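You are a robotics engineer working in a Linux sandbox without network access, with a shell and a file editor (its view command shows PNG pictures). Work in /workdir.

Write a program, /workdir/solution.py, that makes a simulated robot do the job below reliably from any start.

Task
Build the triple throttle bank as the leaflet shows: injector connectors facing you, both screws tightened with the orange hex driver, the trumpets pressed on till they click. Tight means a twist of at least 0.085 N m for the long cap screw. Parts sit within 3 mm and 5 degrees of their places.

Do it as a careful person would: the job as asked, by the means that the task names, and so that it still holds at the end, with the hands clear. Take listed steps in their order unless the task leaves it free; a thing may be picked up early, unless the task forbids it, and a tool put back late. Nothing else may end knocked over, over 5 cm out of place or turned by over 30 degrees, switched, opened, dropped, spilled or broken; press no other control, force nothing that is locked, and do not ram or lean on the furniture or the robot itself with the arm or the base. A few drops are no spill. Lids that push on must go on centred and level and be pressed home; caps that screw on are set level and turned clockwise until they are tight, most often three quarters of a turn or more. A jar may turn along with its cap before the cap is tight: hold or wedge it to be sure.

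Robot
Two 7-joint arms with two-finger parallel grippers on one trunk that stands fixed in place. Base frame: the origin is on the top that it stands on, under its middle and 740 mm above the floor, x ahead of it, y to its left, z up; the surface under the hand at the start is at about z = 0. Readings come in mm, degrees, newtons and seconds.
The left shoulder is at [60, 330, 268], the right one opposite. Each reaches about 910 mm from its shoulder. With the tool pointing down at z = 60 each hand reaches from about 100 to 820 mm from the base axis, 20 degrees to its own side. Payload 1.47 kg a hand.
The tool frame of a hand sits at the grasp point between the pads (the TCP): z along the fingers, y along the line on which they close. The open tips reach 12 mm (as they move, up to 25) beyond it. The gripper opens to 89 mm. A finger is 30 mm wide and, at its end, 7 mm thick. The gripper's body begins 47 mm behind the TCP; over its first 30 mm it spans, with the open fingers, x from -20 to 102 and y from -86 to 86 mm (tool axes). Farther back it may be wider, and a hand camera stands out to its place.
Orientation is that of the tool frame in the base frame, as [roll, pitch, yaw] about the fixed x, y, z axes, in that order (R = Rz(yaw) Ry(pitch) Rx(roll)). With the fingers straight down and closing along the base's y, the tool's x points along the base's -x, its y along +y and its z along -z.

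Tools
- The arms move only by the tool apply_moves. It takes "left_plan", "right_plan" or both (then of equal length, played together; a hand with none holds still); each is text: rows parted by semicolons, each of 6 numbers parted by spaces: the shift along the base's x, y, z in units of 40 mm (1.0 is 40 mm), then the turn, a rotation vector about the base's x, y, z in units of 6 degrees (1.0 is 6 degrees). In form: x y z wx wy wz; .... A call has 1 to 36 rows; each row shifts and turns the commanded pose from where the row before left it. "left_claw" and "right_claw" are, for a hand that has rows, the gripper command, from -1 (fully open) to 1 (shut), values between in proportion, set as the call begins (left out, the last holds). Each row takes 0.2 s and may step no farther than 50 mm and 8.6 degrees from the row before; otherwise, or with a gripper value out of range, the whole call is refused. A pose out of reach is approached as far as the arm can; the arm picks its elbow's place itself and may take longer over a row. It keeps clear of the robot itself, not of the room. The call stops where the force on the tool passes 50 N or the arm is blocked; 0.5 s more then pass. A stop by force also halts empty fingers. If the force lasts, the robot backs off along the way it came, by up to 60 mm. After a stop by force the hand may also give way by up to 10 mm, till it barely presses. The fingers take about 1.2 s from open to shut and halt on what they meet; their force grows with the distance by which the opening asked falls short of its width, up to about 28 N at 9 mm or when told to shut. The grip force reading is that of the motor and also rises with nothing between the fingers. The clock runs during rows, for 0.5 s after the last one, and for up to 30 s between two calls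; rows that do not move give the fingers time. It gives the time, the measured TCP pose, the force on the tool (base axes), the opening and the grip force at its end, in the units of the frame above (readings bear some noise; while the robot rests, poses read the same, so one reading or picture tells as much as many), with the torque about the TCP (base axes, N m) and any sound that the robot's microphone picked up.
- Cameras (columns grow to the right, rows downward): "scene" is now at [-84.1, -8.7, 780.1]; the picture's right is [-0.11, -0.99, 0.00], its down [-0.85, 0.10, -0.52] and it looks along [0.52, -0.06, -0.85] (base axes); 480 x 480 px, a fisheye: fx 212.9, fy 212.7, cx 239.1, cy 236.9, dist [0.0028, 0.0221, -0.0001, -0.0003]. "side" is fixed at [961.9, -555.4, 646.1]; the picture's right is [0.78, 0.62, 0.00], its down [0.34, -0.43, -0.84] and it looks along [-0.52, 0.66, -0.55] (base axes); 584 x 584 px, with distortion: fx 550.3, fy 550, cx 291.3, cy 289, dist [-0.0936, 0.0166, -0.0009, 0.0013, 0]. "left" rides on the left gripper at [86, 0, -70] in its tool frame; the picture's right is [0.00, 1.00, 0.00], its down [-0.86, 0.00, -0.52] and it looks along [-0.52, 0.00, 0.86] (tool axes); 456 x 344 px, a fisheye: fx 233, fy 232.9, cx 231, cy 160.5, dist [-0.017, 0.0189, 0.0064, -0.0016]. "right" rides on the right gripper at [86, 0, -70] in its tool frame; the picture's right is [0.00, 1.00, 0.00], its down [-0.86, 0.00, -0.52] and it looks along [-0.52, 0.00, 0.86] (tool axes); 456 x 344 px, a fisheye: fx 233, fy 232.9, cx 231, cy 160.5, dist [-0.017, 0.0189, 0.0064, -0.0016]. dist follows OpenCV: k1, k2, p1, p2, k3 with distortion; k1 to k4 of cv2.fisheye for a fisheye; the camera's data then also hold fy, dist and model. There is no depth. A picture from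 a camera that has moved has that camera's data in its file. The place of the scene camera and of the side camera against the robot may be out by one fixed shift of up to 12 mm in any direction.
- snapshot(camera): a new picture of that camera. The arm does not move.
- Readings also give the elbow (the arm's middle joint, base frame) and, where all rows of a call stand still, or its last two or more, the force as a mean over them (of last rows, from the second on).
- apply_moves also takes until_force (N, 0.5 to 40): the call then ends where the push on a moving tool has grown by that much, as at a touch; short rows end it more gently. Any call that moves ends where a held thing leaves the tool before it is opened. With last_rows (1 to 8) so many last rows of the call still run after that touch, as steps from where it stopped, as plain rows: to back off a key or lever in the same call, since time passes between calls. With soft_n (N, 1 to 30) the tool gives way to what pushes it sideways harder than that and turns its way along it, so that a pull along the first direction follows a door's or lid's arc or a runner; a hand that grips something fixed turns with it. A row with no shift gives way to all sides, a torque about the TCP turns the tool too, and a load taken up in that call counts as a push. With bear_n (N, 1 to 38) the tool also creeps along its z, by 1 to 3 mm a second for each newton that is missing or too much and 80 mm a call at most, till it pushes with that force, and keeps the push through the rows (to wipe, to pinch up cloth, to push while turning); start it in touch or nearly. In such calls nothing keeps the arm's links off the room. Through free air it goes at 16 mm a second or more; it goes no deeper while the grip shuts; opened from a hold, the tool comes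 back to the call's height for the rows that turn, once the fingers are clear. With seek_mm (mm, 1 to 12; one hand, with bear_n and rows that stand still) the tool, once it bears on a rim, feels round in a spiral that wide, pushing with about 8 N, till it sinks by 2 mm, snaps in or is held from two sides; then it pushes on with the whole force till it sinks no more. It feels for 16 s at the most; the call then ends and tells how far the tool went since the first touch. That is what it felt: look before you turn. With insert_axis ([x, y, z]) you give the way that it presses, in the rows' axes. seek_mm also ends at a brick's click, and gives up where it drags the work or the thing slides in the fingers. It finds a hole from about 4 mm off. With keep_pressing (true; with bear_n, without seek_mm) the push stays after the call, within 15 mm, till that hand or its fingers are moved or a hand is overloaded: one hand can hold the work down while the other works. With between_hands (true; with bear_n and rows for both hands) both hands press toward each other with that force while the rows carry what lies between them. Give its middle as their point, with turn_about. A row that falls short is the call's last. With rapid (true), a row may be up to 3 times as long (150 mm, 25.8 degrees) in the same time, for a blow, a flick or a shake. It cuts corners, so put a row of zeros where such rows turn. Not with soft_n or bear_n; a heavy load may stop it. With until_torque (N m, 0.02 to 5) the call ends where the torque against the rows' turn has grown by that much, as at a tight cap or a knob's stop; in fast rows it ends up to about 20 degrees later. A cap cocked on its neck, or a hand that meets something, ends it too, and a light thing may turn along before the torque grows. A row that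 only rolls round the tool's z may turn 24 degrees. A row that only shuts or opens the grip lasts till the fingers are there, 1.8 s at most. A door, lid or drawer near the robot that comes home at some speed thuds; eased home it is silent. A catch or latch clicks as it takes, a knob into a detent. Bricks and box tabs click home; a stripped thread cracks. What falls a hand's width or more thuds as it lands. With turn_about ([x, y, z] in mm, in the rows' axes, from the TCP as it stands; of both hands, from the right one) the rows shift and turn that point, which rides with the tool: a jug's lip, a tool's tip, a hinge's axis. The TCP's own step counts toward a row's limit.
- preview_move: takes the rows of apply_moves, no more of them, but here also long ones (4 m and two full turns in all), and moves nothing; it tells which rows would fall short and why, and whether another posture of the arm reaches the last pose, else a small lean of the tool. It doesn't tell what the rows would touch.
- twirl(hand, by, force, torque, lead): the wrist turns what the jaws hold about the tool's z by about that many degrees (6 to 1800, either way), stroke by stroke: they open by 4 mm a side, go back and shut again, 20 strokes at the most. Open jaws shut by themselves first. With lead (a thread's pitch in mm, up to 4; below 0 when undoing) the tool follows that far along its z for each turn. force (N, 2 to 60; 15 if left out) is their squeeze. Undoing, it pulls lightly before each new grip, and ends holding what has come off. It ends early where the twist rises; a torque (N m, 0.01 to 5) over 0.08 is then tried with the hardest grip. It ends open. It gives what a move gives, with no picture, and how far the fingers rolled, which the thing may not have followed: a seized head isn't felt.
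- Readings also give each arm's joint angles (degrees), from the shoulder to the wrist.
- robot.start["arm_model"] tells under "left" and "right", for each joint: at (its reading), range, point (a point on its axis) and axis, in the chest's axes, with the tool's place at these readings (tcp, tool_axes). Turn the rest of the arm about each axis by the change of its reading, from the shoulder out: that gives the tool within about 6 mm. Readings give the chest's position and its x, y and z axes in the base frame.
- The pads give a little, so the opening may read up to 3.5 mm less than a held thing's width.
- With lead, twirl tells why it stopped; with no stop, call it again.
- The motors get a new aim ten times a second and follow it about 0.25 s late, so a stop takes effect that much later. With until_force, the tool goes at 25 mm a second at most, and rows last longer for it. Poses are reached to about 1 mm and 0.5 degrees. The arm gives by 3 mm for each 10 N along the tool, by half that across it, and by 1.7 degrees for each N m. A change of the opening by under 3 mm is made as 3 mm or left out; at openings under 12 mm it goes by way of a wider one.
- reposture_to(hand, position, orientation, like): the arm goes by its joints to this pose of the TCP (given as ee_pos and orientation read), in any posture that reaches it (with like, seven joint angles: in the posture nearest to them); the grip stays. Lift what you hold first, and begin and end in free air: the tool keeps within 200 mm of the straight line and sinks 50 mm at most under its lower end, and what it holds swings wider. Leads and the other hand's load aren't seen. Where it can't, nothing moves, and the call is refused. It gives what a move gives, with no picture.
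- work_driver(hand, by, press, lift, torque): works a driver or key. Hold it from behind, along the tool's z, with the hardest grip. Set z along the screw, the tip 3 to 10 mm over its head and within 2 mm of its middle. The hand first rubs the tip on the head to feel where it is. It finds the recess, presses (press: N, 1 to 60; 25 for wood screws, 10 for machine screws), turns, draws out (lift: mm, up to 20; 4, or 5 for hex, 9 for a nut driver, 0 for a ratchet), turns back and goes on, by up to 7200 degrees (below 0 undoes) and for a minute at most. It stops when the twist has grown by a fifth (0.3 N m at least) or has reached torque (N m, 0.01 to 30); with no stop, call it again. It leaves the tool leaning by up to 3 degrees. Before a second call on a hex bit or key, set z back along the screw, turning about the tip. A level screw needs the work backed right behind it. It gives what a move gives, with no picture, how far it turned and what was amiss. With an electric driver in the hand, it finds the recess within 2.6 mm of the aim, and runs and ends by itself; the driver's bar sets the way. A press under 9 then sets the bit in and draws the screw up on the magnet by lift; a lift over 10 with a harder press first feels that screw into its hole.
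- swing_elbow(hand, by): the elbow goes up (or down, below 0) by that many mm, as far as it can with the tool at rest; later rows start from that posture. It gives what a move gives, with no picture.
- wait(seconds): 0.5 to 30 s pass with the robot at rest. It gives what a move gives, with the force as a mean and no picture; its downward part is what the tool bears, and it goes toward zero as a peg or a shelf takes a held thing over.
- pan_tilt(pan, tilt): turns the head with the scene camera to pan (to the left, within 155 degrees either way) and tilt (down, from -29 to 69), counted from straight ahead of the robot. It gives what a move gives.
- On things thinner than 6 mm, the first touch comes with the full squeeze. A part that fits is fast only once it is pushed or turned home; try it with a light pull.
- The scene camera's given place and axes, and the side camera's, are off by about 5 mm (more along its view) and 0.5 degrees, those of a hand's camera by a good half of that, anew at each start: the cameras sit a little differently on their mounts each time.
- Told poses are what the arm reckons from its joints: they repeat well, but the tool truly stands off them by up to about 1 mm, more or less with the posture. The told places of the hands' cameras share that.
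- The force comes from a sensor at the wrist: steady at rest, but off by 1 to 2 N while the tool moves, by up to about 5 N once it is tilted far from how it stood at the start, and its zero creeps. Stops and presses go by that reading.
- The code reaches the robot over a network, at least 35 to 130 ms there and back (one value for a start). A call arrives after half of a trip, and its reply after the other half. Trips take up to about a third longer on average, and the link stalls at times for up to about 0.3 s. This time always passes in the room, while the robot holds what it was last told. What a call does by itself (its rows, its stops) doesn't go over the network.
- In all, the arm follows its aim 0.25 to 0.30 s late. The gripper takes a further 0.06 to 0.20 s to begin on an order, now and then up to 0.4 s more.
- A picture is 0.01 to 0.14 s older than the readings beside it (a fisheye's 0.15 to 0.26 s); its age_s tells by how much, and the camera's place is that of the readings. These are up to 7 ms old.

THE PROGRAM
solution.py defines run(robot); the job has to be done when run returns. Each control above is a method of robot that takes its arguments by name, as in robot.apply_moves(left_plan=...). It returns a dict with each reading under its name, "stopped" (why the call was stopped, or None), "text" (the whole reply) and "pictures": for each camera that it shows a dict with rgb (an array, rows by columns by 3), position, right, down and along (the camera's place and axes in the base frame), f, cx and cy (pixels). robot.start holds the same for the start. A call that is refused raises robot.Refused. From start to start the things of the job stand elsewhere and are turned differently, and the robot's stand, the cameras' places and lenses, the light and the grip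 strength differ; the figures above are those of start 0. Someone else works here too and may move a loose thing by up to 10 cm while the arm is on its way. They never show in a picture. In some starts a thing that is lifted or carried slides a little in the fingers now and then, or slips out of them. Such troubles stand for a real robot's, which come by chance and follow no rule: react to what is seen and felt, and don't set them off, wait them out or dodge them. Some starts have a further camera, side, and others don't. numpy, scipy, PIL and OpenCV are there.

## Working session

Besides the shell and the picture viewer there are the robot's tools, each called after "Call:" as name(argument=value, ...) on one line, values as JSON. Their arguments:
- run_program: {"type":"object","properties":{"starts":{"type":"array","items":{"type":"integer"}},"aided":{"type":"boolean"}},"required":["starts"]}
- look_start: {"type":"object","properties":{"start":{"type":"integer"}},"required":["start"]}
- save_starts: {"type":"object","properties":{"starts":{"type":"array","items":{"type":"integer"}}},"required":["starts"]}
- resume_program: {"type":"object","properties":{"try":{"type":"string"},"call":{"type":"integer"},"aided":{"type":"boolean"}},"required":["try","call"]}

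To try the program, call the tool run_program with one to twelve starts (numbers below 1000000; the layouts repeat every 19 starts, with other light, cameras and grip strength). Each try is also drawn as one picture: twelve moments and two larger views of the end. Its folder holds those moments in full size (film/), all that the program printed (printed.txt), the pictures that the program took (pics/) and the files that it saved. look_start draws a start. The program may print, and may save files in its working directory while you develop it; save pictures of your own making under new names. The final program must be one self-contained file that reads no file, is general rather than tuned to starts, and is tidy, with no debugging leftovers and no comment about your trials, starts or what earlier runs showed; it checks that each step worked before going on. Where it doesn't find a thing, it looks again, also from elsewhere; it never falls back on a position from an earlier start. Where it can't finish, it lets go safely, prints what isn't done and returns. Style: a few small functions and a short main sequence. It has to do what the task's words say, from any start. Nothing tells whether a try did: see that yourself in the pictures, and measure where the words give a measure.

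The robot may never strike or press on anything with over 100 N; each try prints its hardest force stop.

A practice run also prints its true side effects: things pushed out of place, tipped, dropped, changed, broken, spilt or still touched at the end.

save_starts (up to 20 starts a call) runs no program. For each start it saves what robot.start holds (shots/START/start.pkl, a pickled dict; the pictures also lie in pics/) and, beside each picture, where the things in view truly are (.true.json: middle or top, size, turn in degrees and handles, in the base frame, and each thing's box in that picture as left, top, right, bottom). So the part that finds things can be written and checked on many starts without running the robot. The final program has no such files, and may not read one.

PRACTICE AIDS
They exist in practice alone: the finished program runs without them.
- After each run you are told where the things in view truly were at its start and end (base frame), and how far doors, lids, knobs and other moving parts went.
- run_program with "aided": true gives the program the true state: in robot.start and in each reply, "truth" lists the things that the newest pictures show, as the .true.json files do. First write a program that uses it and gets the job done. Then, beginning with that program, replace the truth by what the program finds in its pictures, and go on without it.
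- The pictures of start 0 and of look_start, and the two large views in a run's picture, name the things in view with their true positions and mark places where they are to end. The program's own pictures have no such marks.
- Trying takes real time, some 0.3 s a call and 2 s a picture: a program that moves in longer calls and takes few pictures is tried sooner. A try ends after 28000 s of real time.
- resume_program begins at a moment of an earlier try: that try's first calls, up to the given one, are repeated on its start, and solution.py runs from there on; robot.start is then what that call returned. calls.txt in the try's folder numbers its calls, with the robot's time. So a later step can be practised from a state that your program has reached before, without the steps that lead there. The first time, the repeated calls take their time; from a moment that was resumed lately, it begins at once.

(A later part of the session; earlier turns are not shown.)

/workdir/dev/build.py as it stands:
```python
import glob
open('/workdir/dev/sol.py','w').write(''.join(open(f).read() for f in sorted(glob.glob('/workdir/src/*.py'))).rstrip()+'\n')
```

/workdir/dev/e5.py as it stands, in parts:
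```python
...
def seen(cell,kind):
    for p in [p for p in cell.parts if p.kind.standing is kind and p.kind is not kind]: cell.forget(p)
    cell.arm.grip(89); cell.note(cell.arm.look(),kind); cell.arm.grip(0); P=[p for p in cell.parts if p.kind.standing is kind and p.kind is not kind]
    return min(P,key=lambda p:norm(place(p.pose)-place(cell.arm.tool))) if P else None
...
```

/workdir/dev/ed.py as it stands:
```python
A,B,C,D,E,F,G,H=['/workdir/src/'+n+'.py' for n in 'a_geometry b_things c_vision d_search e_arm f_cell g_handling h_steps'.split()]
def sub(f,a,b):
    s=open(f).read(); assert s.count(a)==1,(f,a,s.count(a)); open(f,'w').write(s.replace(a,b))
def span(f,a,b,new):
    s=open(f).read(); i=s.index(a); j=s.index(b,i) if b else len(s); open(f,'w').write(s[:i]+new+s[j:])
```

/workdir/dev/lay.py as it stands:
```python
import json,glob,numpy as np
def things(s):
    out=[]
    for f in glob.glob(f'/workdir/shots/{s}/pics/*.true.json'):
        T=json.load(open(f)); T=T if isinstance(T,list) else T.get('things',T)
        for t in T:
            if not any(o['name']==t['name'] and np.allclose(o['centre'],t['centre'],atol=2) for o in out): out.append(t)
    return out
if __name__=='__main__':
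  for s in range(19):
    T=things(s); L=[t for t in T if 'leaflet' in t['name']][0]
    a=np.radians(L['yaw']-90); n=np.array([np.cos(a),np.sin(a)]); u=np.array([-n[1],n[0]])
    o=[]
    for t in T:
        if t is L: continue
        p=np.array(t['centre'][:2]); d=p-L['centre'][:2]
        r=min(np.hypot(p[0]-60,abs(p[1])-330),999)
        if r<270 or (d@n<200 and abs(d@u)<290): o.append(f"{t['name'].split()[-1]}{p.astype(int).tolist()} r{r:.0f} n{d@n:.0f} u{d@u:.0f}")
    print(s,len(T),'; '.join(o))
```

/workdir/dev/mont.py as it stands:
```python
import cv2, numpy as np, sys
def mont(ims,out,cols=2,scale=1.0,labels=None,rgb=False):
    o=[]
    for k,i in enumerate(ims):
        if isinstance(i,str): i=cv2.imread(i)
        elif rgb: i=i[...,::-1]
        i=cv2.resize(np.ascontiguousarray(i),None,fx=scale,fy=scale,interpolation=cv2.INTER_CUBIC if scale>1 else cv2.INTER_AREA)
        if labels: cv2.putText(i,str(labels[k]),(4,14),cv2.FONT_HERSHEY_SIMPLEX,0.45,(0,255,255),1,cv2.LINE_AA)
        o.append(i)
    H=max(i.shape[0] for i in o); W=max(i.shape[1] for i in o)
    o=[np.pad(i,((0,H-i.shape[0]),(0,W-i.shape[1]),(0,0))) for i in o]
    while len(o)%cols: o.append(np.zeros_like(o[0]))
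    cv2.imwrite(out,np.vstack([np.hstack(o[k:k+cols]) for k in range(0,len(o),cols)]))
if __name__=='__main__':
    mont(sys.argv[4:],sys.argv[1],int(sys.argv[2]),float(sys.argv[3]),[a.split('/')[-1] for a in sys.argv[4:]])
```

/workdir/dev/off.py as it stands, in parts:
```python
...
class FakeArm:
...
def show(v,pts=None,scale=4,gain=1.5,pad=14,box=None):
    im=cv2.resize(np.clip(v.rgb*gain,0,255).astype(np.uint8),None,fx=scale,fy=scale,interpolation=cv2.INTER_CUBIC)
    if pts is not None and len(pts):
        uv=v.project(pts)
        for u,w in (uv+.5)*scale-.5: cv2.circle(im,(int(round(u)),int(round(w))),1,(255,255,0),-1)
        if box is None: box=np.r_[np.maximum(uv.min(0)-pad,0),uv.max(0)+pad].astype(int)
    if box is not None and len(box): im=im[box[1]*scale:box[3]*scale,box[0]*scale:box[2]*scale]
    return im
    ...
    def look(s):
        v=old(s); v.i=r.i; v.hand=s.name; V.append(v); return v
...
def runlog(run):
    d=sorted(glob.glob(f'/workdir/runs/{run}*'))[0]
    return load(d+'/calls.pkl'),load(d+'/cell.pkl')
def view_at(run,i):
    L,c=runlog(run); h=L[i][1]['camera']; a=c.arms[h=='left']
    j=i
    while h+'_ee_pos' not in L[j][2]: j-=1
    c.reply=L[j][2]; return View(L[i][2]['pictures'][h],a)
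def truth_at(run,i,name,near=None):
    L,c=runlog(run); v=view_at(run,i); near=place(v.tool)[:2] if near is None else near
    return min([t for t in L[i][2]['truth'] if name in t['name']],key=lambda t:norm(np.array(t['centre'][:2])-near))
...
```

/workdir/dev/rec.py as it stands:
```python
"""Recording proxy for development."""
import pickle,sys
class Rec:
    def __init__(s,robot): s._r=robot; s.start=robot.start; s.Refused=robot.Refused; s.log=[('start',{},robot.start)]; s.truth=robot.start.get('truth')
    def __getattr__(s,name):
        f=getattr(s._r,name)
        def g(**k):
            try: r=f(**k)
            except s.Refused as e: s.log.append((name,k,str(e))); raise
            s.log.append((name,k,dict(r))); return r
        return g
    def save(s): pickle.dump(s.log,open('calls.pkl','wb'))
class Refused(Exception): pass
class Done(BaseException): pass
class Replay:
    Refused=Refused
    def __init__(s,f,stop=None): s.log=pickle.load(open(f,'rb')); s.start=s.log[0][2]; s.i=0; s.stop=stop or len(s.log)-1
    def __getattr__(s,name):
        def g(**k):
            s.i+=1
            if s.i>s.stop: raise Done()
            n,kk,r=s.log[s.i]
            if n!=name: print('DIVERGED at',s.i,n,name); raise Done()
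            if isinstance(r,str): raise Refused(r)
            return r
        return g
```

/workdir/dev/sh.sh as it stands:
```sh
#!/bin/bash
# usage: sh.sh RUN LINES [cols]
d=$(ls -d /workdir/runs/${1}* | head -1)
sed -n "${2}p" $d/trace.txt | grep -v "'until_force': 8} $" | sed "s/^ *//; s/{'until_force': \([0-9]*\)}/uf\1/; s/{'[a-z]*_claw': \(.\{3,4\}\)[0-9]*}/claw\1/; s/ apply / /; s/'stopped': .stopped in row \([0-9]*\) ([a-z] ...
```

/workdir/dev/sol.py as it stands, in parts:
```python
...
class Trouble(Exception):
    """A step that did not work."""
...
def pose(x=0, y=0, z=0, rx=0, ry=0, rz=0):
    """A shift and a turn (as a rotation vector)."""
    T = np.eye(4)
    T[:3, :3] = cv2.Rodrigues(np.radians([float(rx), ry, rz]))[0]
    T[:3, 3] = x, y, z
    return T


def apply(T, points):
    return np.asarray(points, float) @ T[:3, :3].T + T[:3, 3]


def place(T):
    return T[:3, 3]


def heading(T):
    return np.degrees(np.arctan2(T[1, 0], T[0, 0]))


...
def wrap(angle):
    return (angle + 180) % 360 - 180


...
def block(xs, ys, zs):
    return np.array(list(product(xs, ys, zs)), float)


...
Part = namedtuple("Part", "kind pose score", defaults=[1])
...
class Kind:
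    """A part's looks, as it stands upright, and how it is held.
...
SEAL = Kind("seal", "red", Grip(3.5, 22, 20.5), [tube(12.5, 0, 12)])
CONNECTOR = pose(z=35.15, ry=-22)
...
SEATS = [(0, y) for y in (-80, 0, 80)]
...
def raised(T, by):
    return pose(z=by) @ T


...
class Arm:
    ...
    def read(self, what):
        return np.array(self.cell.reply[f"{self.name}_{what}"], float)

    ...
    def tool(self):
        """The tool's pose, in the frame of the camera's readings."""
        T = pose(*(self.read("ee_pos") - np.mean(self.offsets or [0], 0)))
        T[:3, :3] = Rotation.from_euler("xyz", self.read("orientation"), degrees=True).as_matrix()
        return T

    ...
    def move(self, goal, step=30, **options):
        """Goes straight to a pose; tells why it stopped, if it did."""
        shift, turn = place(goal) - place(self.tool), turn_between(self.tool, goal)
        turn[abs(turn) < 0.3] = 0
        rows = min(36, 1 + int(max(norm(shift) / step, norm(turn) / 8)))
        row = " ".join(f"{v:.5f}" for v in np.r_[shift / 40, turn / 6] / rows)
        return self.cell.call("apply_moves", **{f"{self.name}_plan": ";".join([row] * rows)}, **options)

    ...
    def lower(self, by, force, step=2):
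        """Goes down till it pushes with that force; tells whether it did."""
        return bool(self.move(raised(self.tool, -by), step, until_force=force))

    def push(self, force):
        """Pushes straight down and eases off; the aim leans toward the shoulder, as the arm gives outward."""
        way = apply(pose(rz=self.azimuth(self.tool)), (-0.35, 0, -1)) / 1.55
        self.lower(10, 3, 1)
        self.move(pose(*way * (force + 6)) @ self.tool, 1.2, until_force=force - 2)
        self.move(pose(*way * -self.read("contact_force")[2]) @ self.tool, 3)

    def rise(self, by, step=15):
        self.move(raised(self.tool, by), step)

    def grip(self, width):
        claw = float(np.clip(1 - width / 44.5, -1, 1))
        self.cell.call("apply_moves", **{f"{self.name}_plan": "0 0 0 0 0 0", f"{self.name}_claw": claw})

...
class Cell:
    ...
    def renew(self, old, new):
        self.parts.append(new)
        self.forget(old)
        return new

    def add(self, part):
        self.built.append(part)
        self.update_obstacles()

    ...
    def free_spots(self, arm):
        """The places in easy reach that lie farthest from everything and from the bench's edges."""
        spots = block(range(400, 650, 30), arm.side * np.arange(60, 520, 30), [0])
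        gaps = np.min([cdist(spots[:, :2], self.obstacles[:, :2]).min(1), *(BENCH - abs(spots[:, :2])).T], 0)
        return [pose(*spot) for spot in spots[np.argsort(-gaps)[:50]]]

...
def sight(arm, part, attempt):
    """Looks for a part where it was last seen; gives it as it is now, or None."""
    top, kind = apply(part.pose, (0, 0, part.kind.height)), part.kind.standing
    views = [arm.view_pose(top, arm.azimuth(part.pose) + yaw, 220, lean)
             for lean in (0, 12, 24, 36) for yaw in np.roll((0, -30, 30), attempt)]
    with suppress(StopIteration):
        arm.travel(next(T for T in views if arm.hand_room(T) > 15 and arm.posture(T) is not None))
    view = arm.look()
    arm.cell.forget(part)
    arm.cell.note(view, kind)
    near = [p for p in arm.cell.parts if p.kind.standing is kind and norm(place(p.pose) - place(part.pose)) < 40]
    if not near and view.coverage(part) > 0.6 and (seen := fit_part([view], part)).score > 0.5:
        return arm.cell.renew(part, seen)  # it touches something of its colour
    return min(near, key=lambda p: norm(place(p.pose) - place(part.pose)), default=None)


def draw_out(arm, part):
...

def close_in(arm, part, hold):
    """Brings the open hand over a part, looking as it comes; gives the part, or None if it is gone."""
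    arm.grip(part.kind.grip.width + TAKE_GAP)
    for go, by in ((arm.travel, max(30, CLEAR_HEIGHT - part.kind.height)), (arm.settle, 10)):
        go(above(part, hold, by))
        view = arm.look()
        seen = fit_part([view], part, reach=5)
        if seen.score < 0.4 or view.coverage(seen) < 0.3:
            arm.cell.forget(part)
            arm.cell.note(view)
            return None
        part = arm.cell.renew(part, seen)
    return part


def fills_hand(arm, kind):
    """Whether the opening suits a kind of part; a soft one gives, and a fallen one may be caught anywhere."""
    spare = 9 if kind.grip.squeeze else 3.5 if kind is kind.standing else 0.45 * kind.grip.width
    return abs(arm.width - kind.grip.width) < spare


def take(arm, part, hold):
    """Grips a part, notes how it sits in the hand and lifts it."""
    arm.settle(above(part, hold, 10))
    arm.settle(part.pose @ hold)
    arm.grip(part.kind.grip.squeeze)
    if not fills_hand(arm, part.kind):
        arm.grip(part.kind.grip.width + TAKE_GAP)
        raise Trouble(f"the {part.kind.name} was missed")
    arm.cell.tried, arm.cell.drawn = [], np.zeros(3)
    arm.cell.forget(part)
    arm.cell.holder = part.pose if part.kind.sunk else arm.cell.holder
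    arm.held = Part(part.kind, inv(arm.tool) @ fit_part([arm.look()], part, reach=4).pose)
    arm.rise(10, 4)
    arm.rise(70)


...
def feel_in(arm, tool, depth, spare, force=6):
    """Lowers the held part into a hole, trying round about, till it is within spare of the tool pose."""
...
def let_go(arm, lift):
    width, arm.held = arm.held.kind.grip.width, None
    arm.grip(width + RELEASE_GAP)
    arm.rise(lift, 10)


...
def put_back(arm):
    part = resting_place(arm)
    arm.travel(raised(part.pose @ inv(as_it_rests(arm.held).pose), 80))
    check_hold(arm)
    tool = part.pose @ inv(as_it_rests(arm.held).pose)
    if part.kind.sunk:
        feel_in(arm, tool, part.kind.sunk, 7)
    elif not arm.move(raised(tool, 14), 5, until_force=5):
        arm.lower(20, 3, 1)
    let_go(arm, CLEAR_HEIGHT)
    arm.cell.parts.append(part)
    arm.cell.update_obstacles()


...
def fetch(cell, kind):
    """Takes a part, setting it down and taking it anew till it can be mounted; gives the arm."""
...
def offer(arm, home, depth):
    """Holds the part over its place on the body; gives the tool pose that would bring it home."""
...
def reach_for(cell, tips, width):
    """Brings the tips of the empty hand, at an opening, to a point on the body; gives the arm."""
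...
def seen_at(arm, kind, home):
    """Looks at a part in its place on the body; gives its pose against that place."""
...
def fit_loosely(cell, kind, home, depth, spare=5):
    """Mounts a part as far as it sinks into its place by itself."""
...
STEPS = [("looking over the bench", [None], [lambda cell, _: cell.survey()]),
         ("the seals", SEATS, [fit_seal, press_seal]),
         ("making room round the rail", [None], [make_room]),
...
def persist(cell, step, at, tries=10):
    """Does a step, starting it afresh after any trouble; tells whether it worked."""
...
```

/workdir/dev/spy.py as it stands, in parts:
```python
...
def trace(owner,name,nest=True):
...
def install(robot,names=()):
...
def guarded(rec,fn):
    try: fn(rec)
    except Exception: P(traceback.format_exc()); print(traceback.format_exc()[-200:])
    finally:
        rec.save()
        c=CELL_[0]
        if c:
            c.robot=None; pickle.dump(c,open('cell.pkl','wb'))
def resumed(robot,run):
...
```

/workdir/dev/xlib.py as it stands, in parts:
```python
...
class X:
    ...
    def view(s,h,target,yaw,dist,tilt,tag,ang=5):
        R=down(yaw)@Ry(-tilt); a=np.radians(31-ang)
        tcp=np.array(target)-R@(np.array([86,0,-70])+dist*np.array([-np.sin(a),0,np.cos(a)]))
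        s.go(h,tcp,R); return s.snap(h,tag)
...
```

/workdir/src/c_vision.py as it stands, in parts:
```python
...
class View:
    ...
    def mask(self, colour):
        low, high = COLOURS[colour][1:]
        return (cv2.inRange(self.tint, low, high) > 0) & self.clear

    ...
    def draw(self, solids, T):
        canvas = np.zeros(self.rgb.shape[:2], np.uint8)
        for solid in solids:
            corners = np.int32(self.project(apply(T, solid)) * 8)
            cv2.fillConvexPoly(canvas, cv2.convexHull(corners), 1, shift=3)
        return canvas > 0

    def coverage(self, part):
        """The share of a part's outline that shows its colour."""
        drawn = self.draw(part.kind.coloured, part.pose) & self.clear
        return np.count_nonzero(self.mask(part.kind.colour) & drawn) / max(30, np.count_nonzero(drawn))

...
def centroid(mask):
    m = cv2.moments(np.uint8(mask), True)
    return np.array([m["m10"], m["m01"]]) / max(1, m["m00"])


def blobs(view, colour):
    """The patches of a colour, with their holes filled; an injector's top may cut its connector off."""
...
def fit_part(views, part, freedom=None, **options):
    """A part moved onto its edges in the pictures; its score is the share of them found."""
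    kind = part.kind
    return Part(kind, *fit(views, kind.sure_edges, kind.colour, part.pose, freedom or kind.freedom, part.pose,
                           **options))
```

```bash
cd /workdir/dev; grep -n -B3 -A8 "#409 look" ../runs/050_start37/trace.txt | cut -c1-170; python3 - <<'E'
from off import *
run='050_start37'
ims=[]
for i in (298,330,409):
    v=view_at(run,i); L,c=runlog(run)
    m=np.zeros(v.clear.shape,bool)
    for b in blobs(v,'green'):
        m|=b
        print(i,b.sum(),centroid(b))
    ys,xs=np.nonzero(v.mask('green')); cy,cx=int(np.median(ys)),int(np.median(xs))
    big=max(blobs(v,'green'),key=np.sum); cx,cy=centroid(big).astype(int)
    box=[cx-40,cy-40,cx+40,cy+40]
    a=show(v,scale=5,box=box); b=cv2.resize(np.uint8(np.dstack([m,v.mask('green'),m])*255)[box[1]:box[3],box[0]:box[2]],None,fx=5,fy=5,interpolation=0)
    ims.append(np.vstack([a,b]))
cv2.imwrite('/workdir/my/t46.png',np.hstack(ims)[...,::-1])
E
```

```text
684-      #406 490s apply r [522.0 -417.3 232.4 h60.8 t9.8] F [-0.3 -0.2  0.1] w 20.8  
685-  > sight right injector[520.0 -420.0 0.0 h-0.0] s1.00 0
686-    #407 493s repos r [500.1 -416.4 206.7 h-11.1] F [-0.4 -0.2 -0.2] w 20.8  
687:    #409 look TRUE injector [527.0, -420.0, 102.0] y91.0 t0 TRUE injector [517.0, -420.0, 34.0] y-100.0 t0
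688-    = fit_part () injector[513.9 -414.2 0.0 h-150.7] s1.00 -> injector[513.8 -413.8 0.0 h-145.8] s0.35
689-    = fit_part () fallen injector[503.2 -419.5 0.0 h-93.7] s1.00 -> fallen injector[503.0 -419.5 0.0 h-93.3] s0.60
690-    = fit_part () fallen injector[507.7 -416.5 -0.0 h-3.2] s1.00 -> fallen injector[507.8 -416.5 -0.0 h-3.3] s0.59
691-    = fit_part () fallen injector[506.8 -418.1 0.0 h-53.1] s1.00 -> fallen injector[506.4 -418.3 0.0 h-54.5] s0.48
692-    = fit_part () injector[520.0 -420.0 0.0 h-0.0] s1.00 -> injector[524.8 -421.5 -0.0 h-2.7] s0.62
693-  < sight injector[524.8 -421.5 -0.0 h-2.7] s0.62
694-  > plan_grasp right injector[524.8 -421.5 -0.0 h-2.7] s0.62
695-  < plan_grasp ([-0.0 0.0 79.9 h-0.0] True)
298 471 [224.1  99.1]
298 483 [252.5  35. ]Traceback (most recent call last):
  File "<stdin>", line 13, in <module>
cv2.error: OpenCV(4.12.0) /io/opencv/modules/imgproc/src/resize.cpp:4208: error: (-215:Assertion failed) !ssize.empty() in function 'resize'
```

View /workdir/my/t46.png

```text
The path /workdir/my/t46.png does not exist. Please provide a valid path.
```

```bash
cd /workdir/dev; cat > conn.py <<'E'
from off import *
import re
PLUG=Kind("connector","green",None,[apply(CONNECTOR, block((14, 23.5), (-5.9, 5.9), (-4.25, 4.25)))])
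good=[];bad=[]
for f in sorted(glob.glob('/workdir/runs/0*/trace.txt')):
    run=f.split('/')[-2]
    if run[:3] not in sys.argv[1:]: continue
    txt=open(f).read()
    for blk in re.findall(r'> close_in \w+ injector.*?< close_in',txt,re.S):
        for i,x,y,z,h in re.findall(r'#(\d+) look.*\n\s*= fit_part \(\) injector\S+ \S+ \S+ \S+ \S+ -> injector\[(\S+) (\S+) (\S+) h(\S+)\]',blk)[:2]:
            i=int(i); v=view_at(run,i); T=pose(float(x),float(y),float(z),rz=float(h)); t=truth_at(run,i,'injector',place(T)[:2])
            dh=abs(wrap(t['yaw']-90-float(h)))
            c=v.coverage(Part(PLUG,T)); (good if dh<20 else bad).append(round(c,2))
            if dh>20 or c<0.6: print(run,i,round(dh),round(c,2),round(heading(v.tool)-float(h)))
print(np.percentile(good,[0,5,50]),len(good),bad)
E
python3 conn.py 049 050
```

```text
050_start35 291 180 0.55 2
050_start35 298 179 0.62 1
050_start37 302 169 0.56 2
050_start37 306 169 0.6 0
050_start37 413 86 0.0 -4
050_start37 416 167 0.72 -71
[0.8 0.8 0.9] 68 [np.float64(0.55), np.float64(0.62), np.float64(0.56), np.float64(0.6), np.float64(0.0), np.float64(0.72)]
```

```bash
cd /workdir/dev; sed -i 's/c=v.coverage(Part(PLUG,T));/d=v.draw(INJECTOR.solids[1:],T)\&~v.draw([INJECTOR.solids[0],*INJECTOR.front],T)\&v.clear; c=float(v.mask("green")[d].mean());/; s/c<0.6/c<0.8/; s/round(c,2),round(head/round(c,2),d.sum(),round(head/' conn.py; python3 conn.py 049 050 047 048; grep -n "#291 look" ../runs/050_start35/trace.txt; ./sh.sh 050_start35 "$(grep -n '#287 look\|#286 look\|#288 look' ../runs/050_start35/trace.txt | head -1 | cut -d: -f1),+62" 150 | grep -v "repos\|fit_body"
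```

```text
047_start10 820 175 0.06 52 -11
047_start10 827 173 0.05 60 -14
047_start10 852 156 0.38 323 72
047_start10 901 0 0.77 47 1
047_start10 1013 0 0.77 53 0
047_start4 1225 0 0.73 45 1
048_start4 708 0 0.8 83 -16
048_start4 711 0 0.77 79 -15
048_start4 1002 1 0.69 45 -1
048_start6 905 177 0.07 41 -1
048_start6 908 179 0.0 55 2
049_start27 418 1 0.76 42 0
049_start27 422 1 0.76 42 1
050_start29 322 0 0.75 44 0
050_start33 404 1 0.76 34 -1
050_start35 291 180 0.02 43 2
050_start35 298 179 0.04 48 1
050_start35 391 0 0.77 96 -15
050_start36 421 0 0.78 83 -15
050_start37 302 169 0.05 43 2
050_start37 306 169 0.0 56 0
050_start37 413 86 0.0 61 -4
050_start37 416 167 0.9 142 -71
050_start37 518 1 0.74 54 0
050_start37 521 0 0.73 41 0
050_start37 592 0 0.64 42 0
050_start37 599 0 0.79 53 0
[0.6 0.7 0.9] 93 [0.06, 0.05, 0.38, 0.07, 0.0, 0.02, 0.04, 0.05, 0.0, 0.0, 0.9]
494:    #291 look TRUE injector [392.0, -425.0, 34.0] y-110.0 t0
#287 look TRUE injector [392.0, -425.0, 34.0] y-110.0 t0
= fit_part () injector[396.6 -426.9 0.0 h-18.4] s1.00 -> injector[396.7 -426.9 0.0 h-18.2] s0.82
= fit_part () fallen injector[390.2 -420.9 -0.0 h55.6] s1.00 -> fallen injector[389.0 -420.8 -0.0 h58.2] s0.43
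= fit_part () fallen injector[399.4 -426.7 -0.0 h62.1] s1.00 -> fallen injector[399.4 -426.7 -0.0 h62.7] s0.40
= fit_part () fallen injector[397.9 -424.9 0.0 h51.6] s1.00 -> fallen injector[398.0 -424.9 0.0 h50.8] s0.43
= fit_part () seal[-13.2 -715.2 -0.0 h0.0] s1.00 -> seal[-13.4 -716.9 0.0 h0.0] s0.64
= fit_part () spacer[450.0 -329.3 -0.0 h0.0] s1.00 -> spacer[450.0 -329.4 -0.0 h0.0] s1.00
= fit_part () spacer[513.0 -247.1 -0.0 h0.0] s1.00 -> spacer[512.8 -247.8 -0.0 h0.0] s1.00
< sight injector[396.7 -426.9 0.0 h-18.2] s0.40
> plan_grasp right injector[396.7 -426.9 0.0 h-18.2] s0.40
< plan_grasp ([0.0 -0.0 79.9 h0.0] True)
> close_in right injector[396.7 -426.9 0.0 h-18.2] s0.40 [0.0 -0.0 79.9 h0.0]
#288 341s r [376.9 -421.0 207.0 h-16.0] F [-0.1  0.3 -0.2] w 23.8 claw0.46 
#291 look TRUE injector [392.0, -425.0, 34.0] y-110.0 t0
= fit_part () injector[396.7 -426.9 0.0 h-18.2] s0.40 -> injector[397.0 -426.8 0.0 h-19.8] s0.80
#298 look TRUE injector [392.0, -425.0, 34.0] y-110.0 t0
= fit_part () injector[397.0 -426.8 0.0 h-19.8] s0.80 -> injector[397.4 -427.2 0.0 h-20.8] s0.72
< close_in injector[397.4 -427.2 0.0 h-20.8] s0.72
> take right injector[397.4 -427.2 0.0 h-20.8] s0.72 [0.0 -0.0 79.9 h0.0]
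#305 356s r [397.8 -426.8 80.4 h-20.9] F [ 0.   0.3 -0.1] w 11.9 claw1.0 
#307 look TRUE injector [392.0, -425.0, 34.0] y-110.0 t1
= fit_part () injector[397.4 -427.2 0.0 h-20.8] s0.72 -> injector[397.9 -427.1 -0.0 h-18.5] s0.55
#308 359s r [397.6 -426.7 90.0 h-20.9] F [-0.1 -0.3 -0.6] w 11.9  
#309 360s r [397.5 -426.8 160.1 h-20.9] F [ 0.  -0.1 -0.6] w 11.9  
< fetch right
> offer right [0.0 0.0 35.0 h0.0] 22
> check_hold right
#316 HELD injector err(tool) [-13.2   1.   -0.2] tilt 1 dyaw 179 w 11.9
SLIDE green [-4.6 -0.2  3.8] tilt -4.4 s0.61
< check_hold 
! offer the injector has slid askew in the fingers
PRINT Trouble: the injector has slid askew in the fingers.
> recover 
#317 372s r [448.7 -24.5 215.5 h-2.4] F [ 0.   0.  -0.4] w 11.9  
> put_back right
> resting_place right
< resting_place injector[550.0 -450.0 0.0 h0.0] s1.00
> check_hold right
#321 HELD injector err(tool) [-11.9   0.9  -5.1] tilt 4 dyaw 179 w 11.9
SLIDE green [-0.7  0.1  0.4] tilt -0.6 s0.61
< check_hold 
#322 381s r [548.9 -449.6 97.6 h-2.3 t4.1] F [ 0.   0.3 -0.1] w 11.9 uf5 
#323 386s r [549.0 -449.7 80.3 h-2.3 t4.2] F [0.2 0.3 0.4] w 11.9 uf3 {TOUCH r21}
> let_go right 85
```

```bash
cd /workdir/dev; cat > e3.py <<'E'
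from ed import *
# connector check
sub(G,'''def close_in(arm, part, hold):''','''def connector_shows(view, T):
    """Whether an upright injector's connector is where its pose has it."""
    barrel, connector = INJECTOR.solids
    drawn = view.draw([connector], T) & ~view.draw([barrel, *INJECTOR.front], T) & view.clear
    return 2 * np.count_nonzero(view.mask("green") & drawn) >= np.count_nonzero(drawn)


def close_in(arm, part, hold):''')
sub(G,'''        if seen.score < 0.4 or view.coverage(seen) < 0.3:
''','''        backward = part.kind is INJECTOR and not connector_shows(view, seen.pose)
        if seen.score < 0.4 or view.coverage(seen) < 0.3 or backward:
''')
# unrecognised parts stay known
sub(G,'''        return arm.cell.renew(part, seen)  # it touches something of its colour
''','''        return arm.cell.renew(part, seen)  # it touches something of its colour
    if not near and view.coverage(part) > 0.3 and part.score > -0.5:
        arm.cell.renew(part, part._replace(score=part.score - 0.6))  # it gets a look from another side
''')
# early touch
sub(G,'''    elif not arm.move(raised(tool, 14), 5, until_force=5):
        arm.lower(20, 3, 1)
''','''    elif not arm.move(raised(tool, 14), 5, until_force=5):
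        arm.lower(20, 3, 1)
    elif arm.tool[2, 3] > tool[2, 3] + 25 + part.kind.span / 4:
        arm.cell.tried.append(tool)
        raise Trouble(f"something lies where the {part.kind.name} was to be set down")
''')
sub(F,'''        gaps = np.min([cdist(spots[:, :2], self.obstacles[:, :2]).min(1), *(BENCH - abs(spots[:, :2])).T], 0)
''','''        things = np.vstack([self.obstacles, *map(place, self.tried)])
        gaps = np.min([cdist(spots[:, :2], things[:, :2]).min(1), *(BENCH - abs(spots[:, :2])).T], 0)
''')
E
python3 e3.py; grep -n "" ../src/h_steps.py | sed -n 38,80p; grep -h "heard" ../runs/050_start3[35]/trace.txt | sed 's/.*heard/heard/' | sort | uniq -c; grep -h -A14 "> feel_in.* 3 6" ../runs/050_start3[34]/trace.txt | grep -v "'until_force': 8} $" | cut -c1-150 | head -60
```

```text
38:    return arm
39:
40:
41:def seen_at(arm, kind, home):
42:    """Looks at a part in its place on the body; gives its pose against that place."""
43:    view = arm.look()
44:    place_seen = body_seen(arm, view) @ home
45:    view = view.without([p for p in arm.cell.built if p.kind is RAIL and kind is INJECTOR])
46:    seen = fit_part([view], Part(kind, place_seen), (0.7, 0.7, 3, 0, 0, 0 if kind.round else 9), reach=5)
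47:    if seen.score < 0.3 or view.coverage(seen) < 0.2:
48:        raise Trouble(f"the {kind.name} is not in its place")
49:    return inv(place_seen) @ seen.pose
50:
51:
52:def fit_loosely(cell, kind, home, depth, spare=5):
53:    """Mounts a part as far as it sinks into its place by itself."""
54:    arm = fetch(cell, kind)
55:    with suppress(Dropped):  # it may have dropped into its place
56:        feel_in(arm, offer(arm, home, depth), depth, spare)
57:        let_go(arm, 40)
58:    seen_at(arm, kind, home)
59:    cell.add(Part(kind, arm.body @ home))
60:
61:
62:def fit_seal(cell, at):
63:    fit_loosely(cell, SEAL, pose(*at, 48), 3, 6)
64:
65:
66:def press_seal(cell, at):
67:    """Pushes a seal home in the full grip, since finger tips would sink into the rubber."""
68:    for force in (28, 36):
69:        arm = reach_for(cell, (*at, 53.5), 31)
70:        arm.grip(0)
71:        arm.push(force)
72:        arm.grip(31)
73:        arm.rise(40)
74:        if seen_at(arm, SEAL, pose(*at, 45))[2, 3] < 0.7:
75:            return
76:    raise Trouble("the seal does not go home")
77:
78:
79:def make_room(cell, _):
80:    """Takes the rail away from the body's front, where the parts to come would hem it in."""
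      6 heard': 'snap'}
> feel_in right [450.3 -5.1 76.9 h0.1] 3 6
  #86 106s apply r [450.9 -5.0 76.0 h0.2] F [-1.1 -0.5  3.6] w 21.2 {'until_force': 6} 
> let_go right 40
  #87 107s apply r [450.6 -5.2 74.4 h0.2] F [-0.1  0.   0. ] w 31.3 {'right_claw': 0.3033707865168539} 
  #88 108s apply r [450.4 -5.0 114.6 h0.2] F [ 0.  -0.1 -0.1] w 31.3  
> seen_at right seal [0.0 -80.0 48.0 h0.0]
  #90 look TRUE seal [451.0, -5.0, 54.0] y130.0 t0
  = fit_body () [450.3 75.6 -0.0 h0.1] -> ([450.1 75.5 -0.0 h0.1] 0.81)
  = fit_part () seal[450.2 -4.5 48.0 h0.1] s1.00 -> seal[450.0 -4.9 46.4 h0.1] s0.98
< seen_at [-0.1 -0.5 -1.6 h-0.0]
> press_seal  (0 -80)
  #91 110s apply r [450.5 -4.9 114.8 h0.2] F [ 0.   0.  -0.1] w 31.3 {'right_claw': 0.3033707865168539} 
  #92 111s repos r [451.3 -4.8 128.5 h0.2] F [ 0.   0.  -0.1] w 31.3  
  #94 look TRUE seal [451.0, -5.0, 54.0] y130.0 t0
--
> feel_in right [450.4 75.7 76.7 h-14.8] 3 6
  #145 176s apply r [450.8 76.3 76.0 h-14.9] F [-0.8 -0.7  3. ] w 21.2 {'until_force': 6} 
> let_go right 40
  #146 177s apply r [450.1 75.8 74.4 h-14.9] F [0.  0.  0.1] w 31.3 {'right_claw': 0.3033707865168539} 
  #147 179s apply r [449.9 75.7 114.9 h-14.9] F [ 0.   0.  -0.3] w 31.3  
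> seen_at right seal [0.0 0.0 48.0 h0.0]
  #149 look TRUE seal [450.0, 76.0, 54.0] y81.0 t1
  = fit_body () [450.3 75.6 -0.0 h0.1] -> ([450.1 75.4 0.0 h0.1] 0.69)
  = fit_part () seal[450.1 75.4 48.0 h0.1] s1.00 -> seal[450.1 76.2 46.7 h0.1] s1.00
< seen_at [-0.0 0.8 -1.3 h-0.0]
> press_seal  (0 0)
  #150 181s apply r [450.0 75.7 114.8 h-14.9] F [ 0.  -0.1 -0.3] w 31.3 {'right_claw': 0.3033707865168539} 
  #151 182s repos r [451.5 75.9 128.4 h0.2] F [ 0.  -0.1 -0.2] w 31.3  
  #153 look TRUE seal [450.0, 76.0, 54.0] y81.0 t1
--
> feel_in right [450.6 155.2 76.8 h0.1] 3 6
  #295 381s apply r [451.0 154.8 76.1 h0.3] F [-0.5 -1.2  2.8] w 20.9 {'until_force': 6} 
> let_go right 40
  #296 382s apply r [451.0 155.0 74.4 h0.3] F [ 0.  -0.1 -0.1] w 30.7 {'right_claw': 0.3033707865168539} 
  #297 384s apply r [450.4 155.5 114.8 h0.2] F [ 0.   0.  -0.5] w 30.7  
> seen_at right seal [0.0 80.0 48.0 h0.0]
  #299 look TRUE seal [450.0, 155.0, 54.0] y102.0 t1
  = fit_body () [450.3 75.6 -0.0 h0.1] -> ([450.6 75.4 -0.0 h0.2] 0.69)
  = fit_part () seal[450.3 155.4 48.0 h0.2] s1.00 -> seal[450.2 155.1 46.5 h0.2] s1.00
< seen_at [-0.1 -0.3 -1.5 h-0.0]
--
> feel_in right [449.2 -103.0 76.6 h14.9] 3 6
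  #82 103s apply r [449.6 -102.8 76.1 h14.8] F [-1.5 -0.5  4.1] w 21.6 {'until_force': 6} 
> let_go right 40
  #83 105s apply r [449.7 -102.9 76.0 h14.8] F [-0.2 -0.1  0.4] w 31.3 {'right_claw': 0.3033707865168539} 
  #84 106s apply r [449.2 -103.2 114.5 h14.8] F [-0.1  0.1 -0.1] w 31.3  
> seen_at right seal [0.0 -80.0 48.0 h0.0]
  #86 look TRUE seal [450.0, -105.0, 52.0] y175.0 t7
  = fit_body () [449.4 -24.9 -0.0 h-0.0] -> ([449.3 -24.8 -0.0 h0.0] 0.84)
  = fit_part () seal[449.3 -104.8 48.0 h0.0] s1.00 -> seal[448.9 -104.7 45.4 h0.0] s1.00
< seen_at [-0.5 0.2 -2.6 h-0.0]
> press_seal  (0 -80)
  #87 108s apply r [449.2 -103.2 114.2 h14.8] F [ 0.   0.2 -0.1] w 31.3 {'right_claw': 0.3033707865168539} 
  #88 109s repos r [449.0 -104.4 128.3 h-0.2] F [0.1 0.  0.4] w 31.3  
  #90 look TRUE seal [450.0, -105.0, 52.0] y175.0 t7
```

```bash
cd /workdir/dev; python3 - <<'E'
import re,glob,numpy as np,collections
D=collections.defaultdict(list)
for f in sorted(glob.glob('/workdir/runs/0*/trace.txt')):
    if f.split('/')[-2][:3] not in ('049','050'): continue
    txt=open(f).read()
    for m in re.finditer(r"apply \w \[(\S+) (\S+) \S+ h(\S+?)(?: t\S+)?\] F[^\n]*claw[^\n]*\n[^\n]*look[^\n]*\n\s*= fit_part \(\) ([a-z ]+)\[[^\n]*-> [a-z ]+\[(\S+) (\S+) [^\n]*\n(?:(?![^\n]*HELD)[^\n]*\n){0,14}[^\n]*HELD \w+ err\(tool\) \[([^]]*)\]",txt):
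        x,y,h=map(float,m.group(1,2,3)); d=np.array([float(m[5])-x,float(m[6])-y]); h=np.radians(h)
        hy=d@[np.sin(h),-np.cos(h)]; e=np.array(m[7].split(),float)
        if abs(e[1])<6: D[m[4]].append((hy,e[1],e[1]+hy))
for k,v in D.items():
    v=np.array(v); print(k,len(v),'hold y mean,sd,max',v[:,0].mean().round(2),v[:,0].std().round(2),abs(v[:,0]).max().round(1),'| err sd',v[:,1].std().round(2),'| centred err sd',v[:,2].std().round(2))
E
```

```text
seal 40 hold y mean,sd,max 0.19 0.54 1.8 | err sd 1.03 | centred err sd 0.7
rail 14 hold y mean,sd,max 0.06 0.37 0.6 | err sd 0.91 | centred err sd 0.8
injector 35 hold y mean,sd,max 0.08 0.33 1.1 | err sd 0.83 | centred err sd 0.83
spacer 22 hold y mean,sd,max 0.16 0.29 0.6 | err sd 0.85 | centred err sd 0.68
screw 24 hold y mean,sd,max 0.06 0.27 0.8 | err sd 0.68 | centred err sd 0.62
driver 16 hold y mean,sd,max 0.03 0.26 0.4 | err sd 0.67 | centred err sd 0.61
trumpet 35 hold y mean,sd,max 0.13 0.21 0.6 | err sd 0.7 | centred err sd 0.74
fallen screw 2 hold y mean,sd,max 0.28 0.21 0.5 | err sd 0.1 | centred err sd 0.11
fallen injector 4 hold y mean,sd,max 0.51 0.27 0.9 | err sd 0.63 | centred err sd 0.36
fallen trumpet 2 hold y mean,sd,max -0.14 0.04 0.2 | err sd 0.15 | centred err sd 0.11
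```

```bash
cd /workdir/dev; python3 - <<'E'
import re,glob,numpy as np,collections
D=collections.defaultdict(list)
for f in sorted(glob.glob('/workdir/runs/0*/trace.txt')):
    if f.split('/')[-2][:3] not in ('035','036','037','047','048','049','050'): continue
    txt=open(f).read()
    for m in re.finditer(r"> seen_at \w+ seal \[\S+ \S+ (\S+) h0.0\]\n[^\n]*TRUE seal \[\S+ \S+ (\S+)\] y\S+ t(\d+)[^\n]*\n[^\n]*\n[^\n]*\n\s*< seen_at \[\S+ \S+ (\S+)",txt):
        D[m[1],m[2],int(m[3])>3].append(round(float(m[1])+float(m[4])-45,1))
for k,v in sorted(D.items()): print(k,len(v),sorted(v))
E
grep -h -A12 "> feel_in.* 22 5" ../runs/050_start3[357]/trace.txt | grep -v "'until_force': 8} $\|fit_\|claw" | cut -c1-190 | head -48
```

```text
('45.0', '51.0', False) 48 [-1.3, -1.3, -1.1, -1.0, -1.0, -1.0, -1.0, -1.0, -0.9, -0.9, -0.9, -0.9, -0.9, -0.8, -0.8, -0.8, -0.8, -0.8, -0.7, -0.7, -0.7, -0.7, -0.7, -0.7, -0.7, -0.7, -0.7, -0.6, -0.6, -0.6, -0.6, -0.6, -0.6, -0.6, -0.6, -0.6, -0.5, -0.5, -0.5, -0.5, -0.5, -0.5, -0.5, -0.5, -0.5, -0.4, -0.4, -0.2]
('45.0', '52.0', False) 1 [-0.3]
('45.0', '52.0', True) 11 [-0.3, -0.2, -0.1, 0.1, 0.2, 0.2, 0.4, 0.4, 0.5, 0.5, 0.6]
('45.0', '54.0', True) 2 [1.9, 2.8]
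('45.0', '55.0', True) 7 [1.8, 1.8, 1.9, 1.9, 2.1, 2.2, 2.2]
('48.0', '52.0', True) 2 [0.4, 0.9]
('48.0', '53.0', False) 10 [0.8, 0.9, 0.9, 1.0, 1.1, 1.1, 1.3, 1.4, 1.4, 1.5]
('48.0', '53.0', True) 2 [0.7, 1.5]
('48.0', '54.0', False) 47 [0.9, 0.9, 1.1, 1.1, 1.2, 1.4, 1.4, 1.4, 1.4, 1.4, 1.4, 1.4, 1.5, 1.5, 1.5, 1.5, 1.5, 1.6, 1.6, 1.7, 1.8, 1.8, 1.8, 1.9, 1.9, 1.9, 1.9, 1.9, 1.9, 2.0, 2.0, 2.0, 2.0, 2.1, 2.2, 2.2, 2.2, 2.2, 2.2, 2.2, 2.3, 2.4, 2.5, 2.5, 2.5, 2.5, 2.7]
> feel_in right [450.4 -4.6 114.6 h-92.5] 22 5
  #345 442s apply r [450.4 -4.6 134.3 h-92.4] F [ 0.3 -0.5  0.4] w 11.9 {'until_force': 6} {'stopped': "stopped in row 9 (right hand): the force on the tool changed by as much as was asked; 
  #346 443s apply r [450.6 -4.4 139.1 h-92.4] F [ 0.3 -0.2 -0.6] w 11.9  
--
> feel_in right [450.3 75.8 114.2 h78.3] 22 5
  #393 503s apply r [450.2 76.0 114.4 h78.2 t0.3] F [-0.6 -1.1  2.8] w 11.6 {'until_force': 6} 
> let_go right 40
  #395 506s apply r [450.3 75.5 152.6 h78.2 t0.3] F [ 0.1 -0.3 -0.5] w 20.3  
> seen_at right injector [0.0 0.0 35.0 h0.0]
  #397 look TRUE seal [450.0, 75.0, 51.0] y79.0 t1 TRUE injector [457.0, 75.0, 69.0] y92.0 t1
< seen_at [0.6 0.2 1.1 h3.8]
> fetch  injector
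--
> feel_in right [449.2 155.8 115.0 h0.9] 22 5
  #420 537s apply r [449.1 156.0 114.6 h0.8] F [-0.9 -1.4  3.3] w 11.9 {'until_force': 6} 
> let_go right 40
  #422 540s apply r [448.6 155.9 152.4 h0.8] F [-0.1  0.  -0.3] w 20.9  
> seen_at right injector [0.0 80.0 35.0 h0.0]
  #424 look TRUE seal [450.0, 155.0, 51.0] y103.0 t0 TRUE injector [457.0, 155.0, 69.0] y90.0 t0
< seen_at [-0.2 0.1 0.1 h-0.2]
> fetch  spacer
  > sight right spacer[612.0 -296.4 -0.0 h-0.0] s0.74 0
--
> feel_in right [449.0 -104.6 114.2 h93.2] 22 5
  #280 332s apply r [449.6 -105.1 114.2 h93.2] F [-0.3 -0.2  0.7] w 11.9 {'until_force': 6} {'stopped': "stopped in row 19 (right hand): the force on the tool changed by as much as was asked
> let_go right 40
  #282 335s apply r [448.7 -104.5 154.9 h93.2] F [-0.2 -0.1 -0.4] w 20.8  
> seen_at right injector [0.0 -80.0 35.0 h0.0]
  #284 look TRUE injector [457.0, -105.0, 69.0] y91.0 t0 TRUE seal [450.0, -105.0, 51.0] y-153.0 t0
< seen_at [0.1 0.2 1.3 h2.7]
> fetch  injector
  > sight right injector[396.8 -426.6 -0.0 h160.2] s0.45 0
--
> feel_in right [448.7 -25.8 114.6 h92.0] 22 5
  #352 423s apply r [449.2 -25.3 114.6 h91.9] F [0.  0.  4.7] w 11.9 {'until_force': 6} 
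> let_go right 40
  #354 426s apply r [448.9 -25.9 152.0 h91.9] F [-0.1  0.  -0.3] w 20.8  
> seen_at right injector [0.0 0.0 35.0 h0.0]
  #356 look TRUE seal [450.0, -25.0, 51.0] y-105.0 t0 TRUE injector [457.0, -25.0, 69.0] y91.0 t0
< seen_at [0.2 0.1 0.9 h2.2]
> fetch  injector
  > sight right injector[207.2 -313.9 0.0 h-60.4] s0.28 0
--
> feel_in right [448.8 55.2 114.7 h-14.9] 22 5
  #409 497s apply r [448.8 55.4 114.8 h-14.9] F [-1.3 -0.9  4.5] w 11.6 {'until_force': 6} 
> let_go right 40
  #411 500s apply r [449.0 55.3 152.4 h-15.0] F [0.1 0.2 0. ] w 20.5  
> seen_at right injector [0.0 80.0 35.0 h0.0]
```

```bash
cd /workdir/dev; cat final.py; python3 final.py 047 048 049 050 | cut -c1-220
```

```text
import glob,pickle,sys,numpy as np
for d in sorted(glob.glob('/workdir/runs/0*')):
    if d.split('/')[-1][:3] not in sys.argv[1:]: continue
    try: L=pickle.load(open(d+'/calls.pkl','rb'))
    except Exception: continue
    last={}
    for i,(n,k,r) in enumerate(L):
        if isinstance(r,dict) and n=='snapshot':
            for t in r.get('truth') or []:
                if t['centre'][2]>45 and 'leaflet' not in t['name']: last[t['name'].split()[-1][:4],round(t['centre'][1]/40+.125)]=(i,t['centre'][2],t['tilt'])
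    n=len(L)
    print(d.split('/')[-1],n,*[f"{k[0]}:z{v[1]:.0f}t{v[2]}"+(f'@{v[0]}' if v[2]>1 else '') for k,v in sorted(last.items()) if k[0]=='seal' and v[1]<58 or v[2]>1 and v[0]>n-300])
047_start10 1476 seal:z86t180@1335 spac:z95t180@1199
047_start13 1683 driv:z80t2@1677 rail:z100t95@1645
047_start4 2396 rail:z103t94@2360
048_start13 1752 driv:z80t2@1746
048_start4 1536 rail:z52t34@1534
048_start6 1683 rail:z102t84@1656 seal:z86t180@1594
049_start27 1037 driv:z80t2@1035 seal:z51t1 seal:z51t0 seal:z51t1
049_start28 913 seal:z51t1 seal:z51t2@911 seal:z51t1
049_start29 234 seal:z51t0 seal:z52t5@232
049_start30 1090 seal:z51t1 seal:z51t0 seal:z51t1
049_start31 824 seal:z51t2@822 seal:z52t2@822 seal:z51t0
049_start32 1147 driv:z80t2@1145 seal:z51t1 seal:z51t0 seal:z51t0
050_start29 903 seal:z54t0 seal:z51t2@901 seal:z51t0 seal:z51t0
050_start33 935 seal:z51t1 seal:z51t1 seal:z51t0
050_start34 358 seal:z54t132@312 seal:z55t90@356
050_start35 1062 driv:z254t2@800 driv:z80t2@1060 seal:z51t0 seal:z51t0 seal:z54t0 seal:z51t1
050_start36 1115 driv:z80t2@1113 inje:z69t2@1113 seal:z51t0 seal:z51t2@1113 seal:z51t0 seal:z51t1 seal:z54t0 seal:z51t2@1113 trum:z103t15@1044 trum:z105t86@1018
050_start37 1621 driv:z80t2@1619 seal:z51t0 seal:z51t1 seal:z51t1
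```

```bash
cd /workdir/dev; cat > e4.py <<'E'
from ed import *
sub(G,'''    arm.held = Part(part.kind, inv(arm.tool) @ fit_part([arm.look()], part, reach=4).pose)
''','''    hold = inv(arm.tool) @ fit_part([arm.look()], part, reach=4).pose
    arm.held = Part(part.kind, pose(y=-hold[1, 3]) @ hold)  # the fingers centre it
''')
sub(G,'spare = 9 if kind.grip.squeeze','spare = 17 if kind.grip.squeeze')
span(H,'def fit_loosely','def make_room','''def fit_loosely(cell, kind, home, depth, spare=5):
    """Mounts a part as far as it sinks into its place by itself; gives its pose against that place."""
    arm = fetch(cell, kind)
    with suppress(Dropped):  # it may have dropped into its place
        feel_in(arm, offer(arm, home, depth), depth, spare)
        let_go(arm, 40)
    seen = seen_at(arm, kind, home)
    cell.add(Part(kind, arm.body @ home))
    return seen


def press_seal(cell, at, force):
    """Pushes on a seal in the full grip, since finger tips would sink into the rubber."""
    arm = reach_for(cell, (*at, 53.5), 31)
    arm.grip(0)
    arm.push(force)
    if arm.width < 11:  # it has rolled onto its edge and is held by its faces
        cell.built.pop()
        arm.held = Part(SEAL.fallen[0], inv(arm.tool) @ arm.body @ pose(*at, 42.5, rz=90))
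        raise Trouble("the seal has rolled over")
    arm.grip(31)
    arm.rise(40)


def fit_seal(cell, at):
    empty = len(cell.built) == SEATS.index(at)
    if empty and fit_loosely(cell, SEAL, pose(*at, 48), 3, 6)[2, 3] < -2.4:
        return  # it has gone home by itself
    for force in (28, 36):
        press_seal(cell, at, force)
        if seen_at(cell.arm, SEAL, pose(*at, 45))[2, 3] < 0.7:
            return
    raise Trouble("the seal does not go home")


''')
sub(H,'[fit_seal, press_seal]','[fit_seal]')
E
python3 e4.py; python3 build.py; cat wrapper.py; ls; ./sh.sh 050_start34 "$(grep -n '> press_seal' ../runs/050_start34/trace.txt | head -1 | cut -d: -f1),+32" | grep -v fit_
```

```text
import sys; sys.path.insert(0,'/workdir/dev')
import sol, spy
def run(robot): spy.guarded(spy.install(robot), sol.run)
__pycache__
build.py
cases.pkl
conn.py
cov.py
drops.py
drv.py
dry.py
e1.py
e2.py
e3.py
e4.py
e5.py
ed.py
exp.py
final.py
fitbody.py
kin.py
lay.py
lying.py
mont.py
off.py
pecks.py
reach.py
reach2.py
rec.py
recog.py
seals.py
sh.sh
show.py
slips.py
sm.sh
sol.py
spy.py
t1.py
t10.py
t11.py
t12.py
t13.py
t14.py
t15.py
t16.py
t17.py
t18.py
t19.py
t2.py
t20.py
t21.py
t22.py
t23.py
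t24.py
t25.py
t26.py
t27.py
t28.py
t29.py
t3.py
t30.py
t31.py
t32.py
t33.py
t34.py
t35.py
t36.py
t37.py
t38.py
t39.py
t4.py
t40.py
t41.py
t42.py
t43.py
t44.py
t5.py
t6.py
t7.py
t8.py
t9.py
tr.sh
vis.py
wrapper.py
wrapper_drop.py
xlib.py
> press_seal  (0 -80)
#87 108s r [449.2 -103.2 114.2 h14.8] F [ 0.   0.2 -0.1] w 31.3 claw0.30 
#88 109s repos r [449.0 -104.4 128.3 h-0.2] F [0.1 0.  0.4] w 31.3  
#90 look TRUE seal [450.0, -105.0, 52.0] y175.0 t7
#93 115s r [449.7 -104.6 78.7 h-0.1] F [ 0.5 -0.1  0.1] w 15.1 claw1.0 
#94 116s r [449.7 -104.6 78.7 h-0.1] F [ 0.4 -0.1  0.4] w 15.1 uf3 {TOUCH r3}
#95 120s r [449.8 -103.9 81.4 h-0.1] F [-2.   0.2  6.4] w 8.8 uf26 {TOUCH r15}
#96 121s r [450.0 -104.2 82.7 h-0.1] F [-2.7  0.   2.2] w 8.8  
#97 122s r [450.9 -104.2 82.7 h0.0] F [-0.1  0.1  0.2] w 31.3 claw0.30 
#98 123s r [450.7 -104.2 122.8 h0.0] F [0.1 0.3 0. ] w 31.3  
> seen_at right seal [0.0 -80.0 45.0 h0.0]
#100 look TRUE seal [450.0, -105.0, 54.0] y179.0 t61
< seen_at [-1.1 -1.0 1.9 h-0.0]
#101 125s r [450.7 -104.2 122.8 h0.0] F [0.  0.  0.1] w 31.3 claw0.30 
#102 126s repos r [449.4 -104.3 128.5 h0.0] F [-0.1 -0.2  0.2] w 31.3  
#104 look TRUE seal [450.0, -105.0, 54.0] y179.0 t61
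#107 132s r [449.4 -105.1 78.3 h0.0] F [-0.1 -0.2  0.4] w 7.1 claw1.0 
#108 133s r [449.4 -105.1 78.3 h0.0] F [ 0.  -0.2  0.5] w 7.1 uf3 {TOUCH r2}
#109 138s r [448.5 -104.9 77.9 h0.1 t0.6] F [ 0.  -0.1  0.7] w 7.1 uf34 {TOUCH r19}
#110 138s r [448.9 -104.6 78.1 h0.1] F [-2.2 -0.1  1.3] w 7.1  
#111 140s r [449.2 -105.1 78.2 h0.1] F [0.1 0.  0.2] w 30.8 claw0.30 
#112 141s r [449.6 -105.4 117.7 h0.1] F [ 0.1 -0.1  0.2] w 30.8  
> seen_at right seal [0.0 -80.0 45.0 h0.0]
#114 look TRUE seal [450.0, -105.0, 55.0] y179.0 t87
```

```bash
cd /workdir; cat > solution.py <<'E'
import sys; sys.path.insert(0,'/workdir/dev')
import sol, spy
def go(robot):
    c=spy.resumed(robot,'050_start34')
    print(len(c.built), sol.persist(c,sol.fit_seal,sol.SEATS[0]))
def run(robot): spy.guarded(spy.install(robot), go)
E
(cd dev; timeout 570 python3 dry.py 3 > /tmp/dry.txt 2>&1 &)
```

```text
(no output)
```

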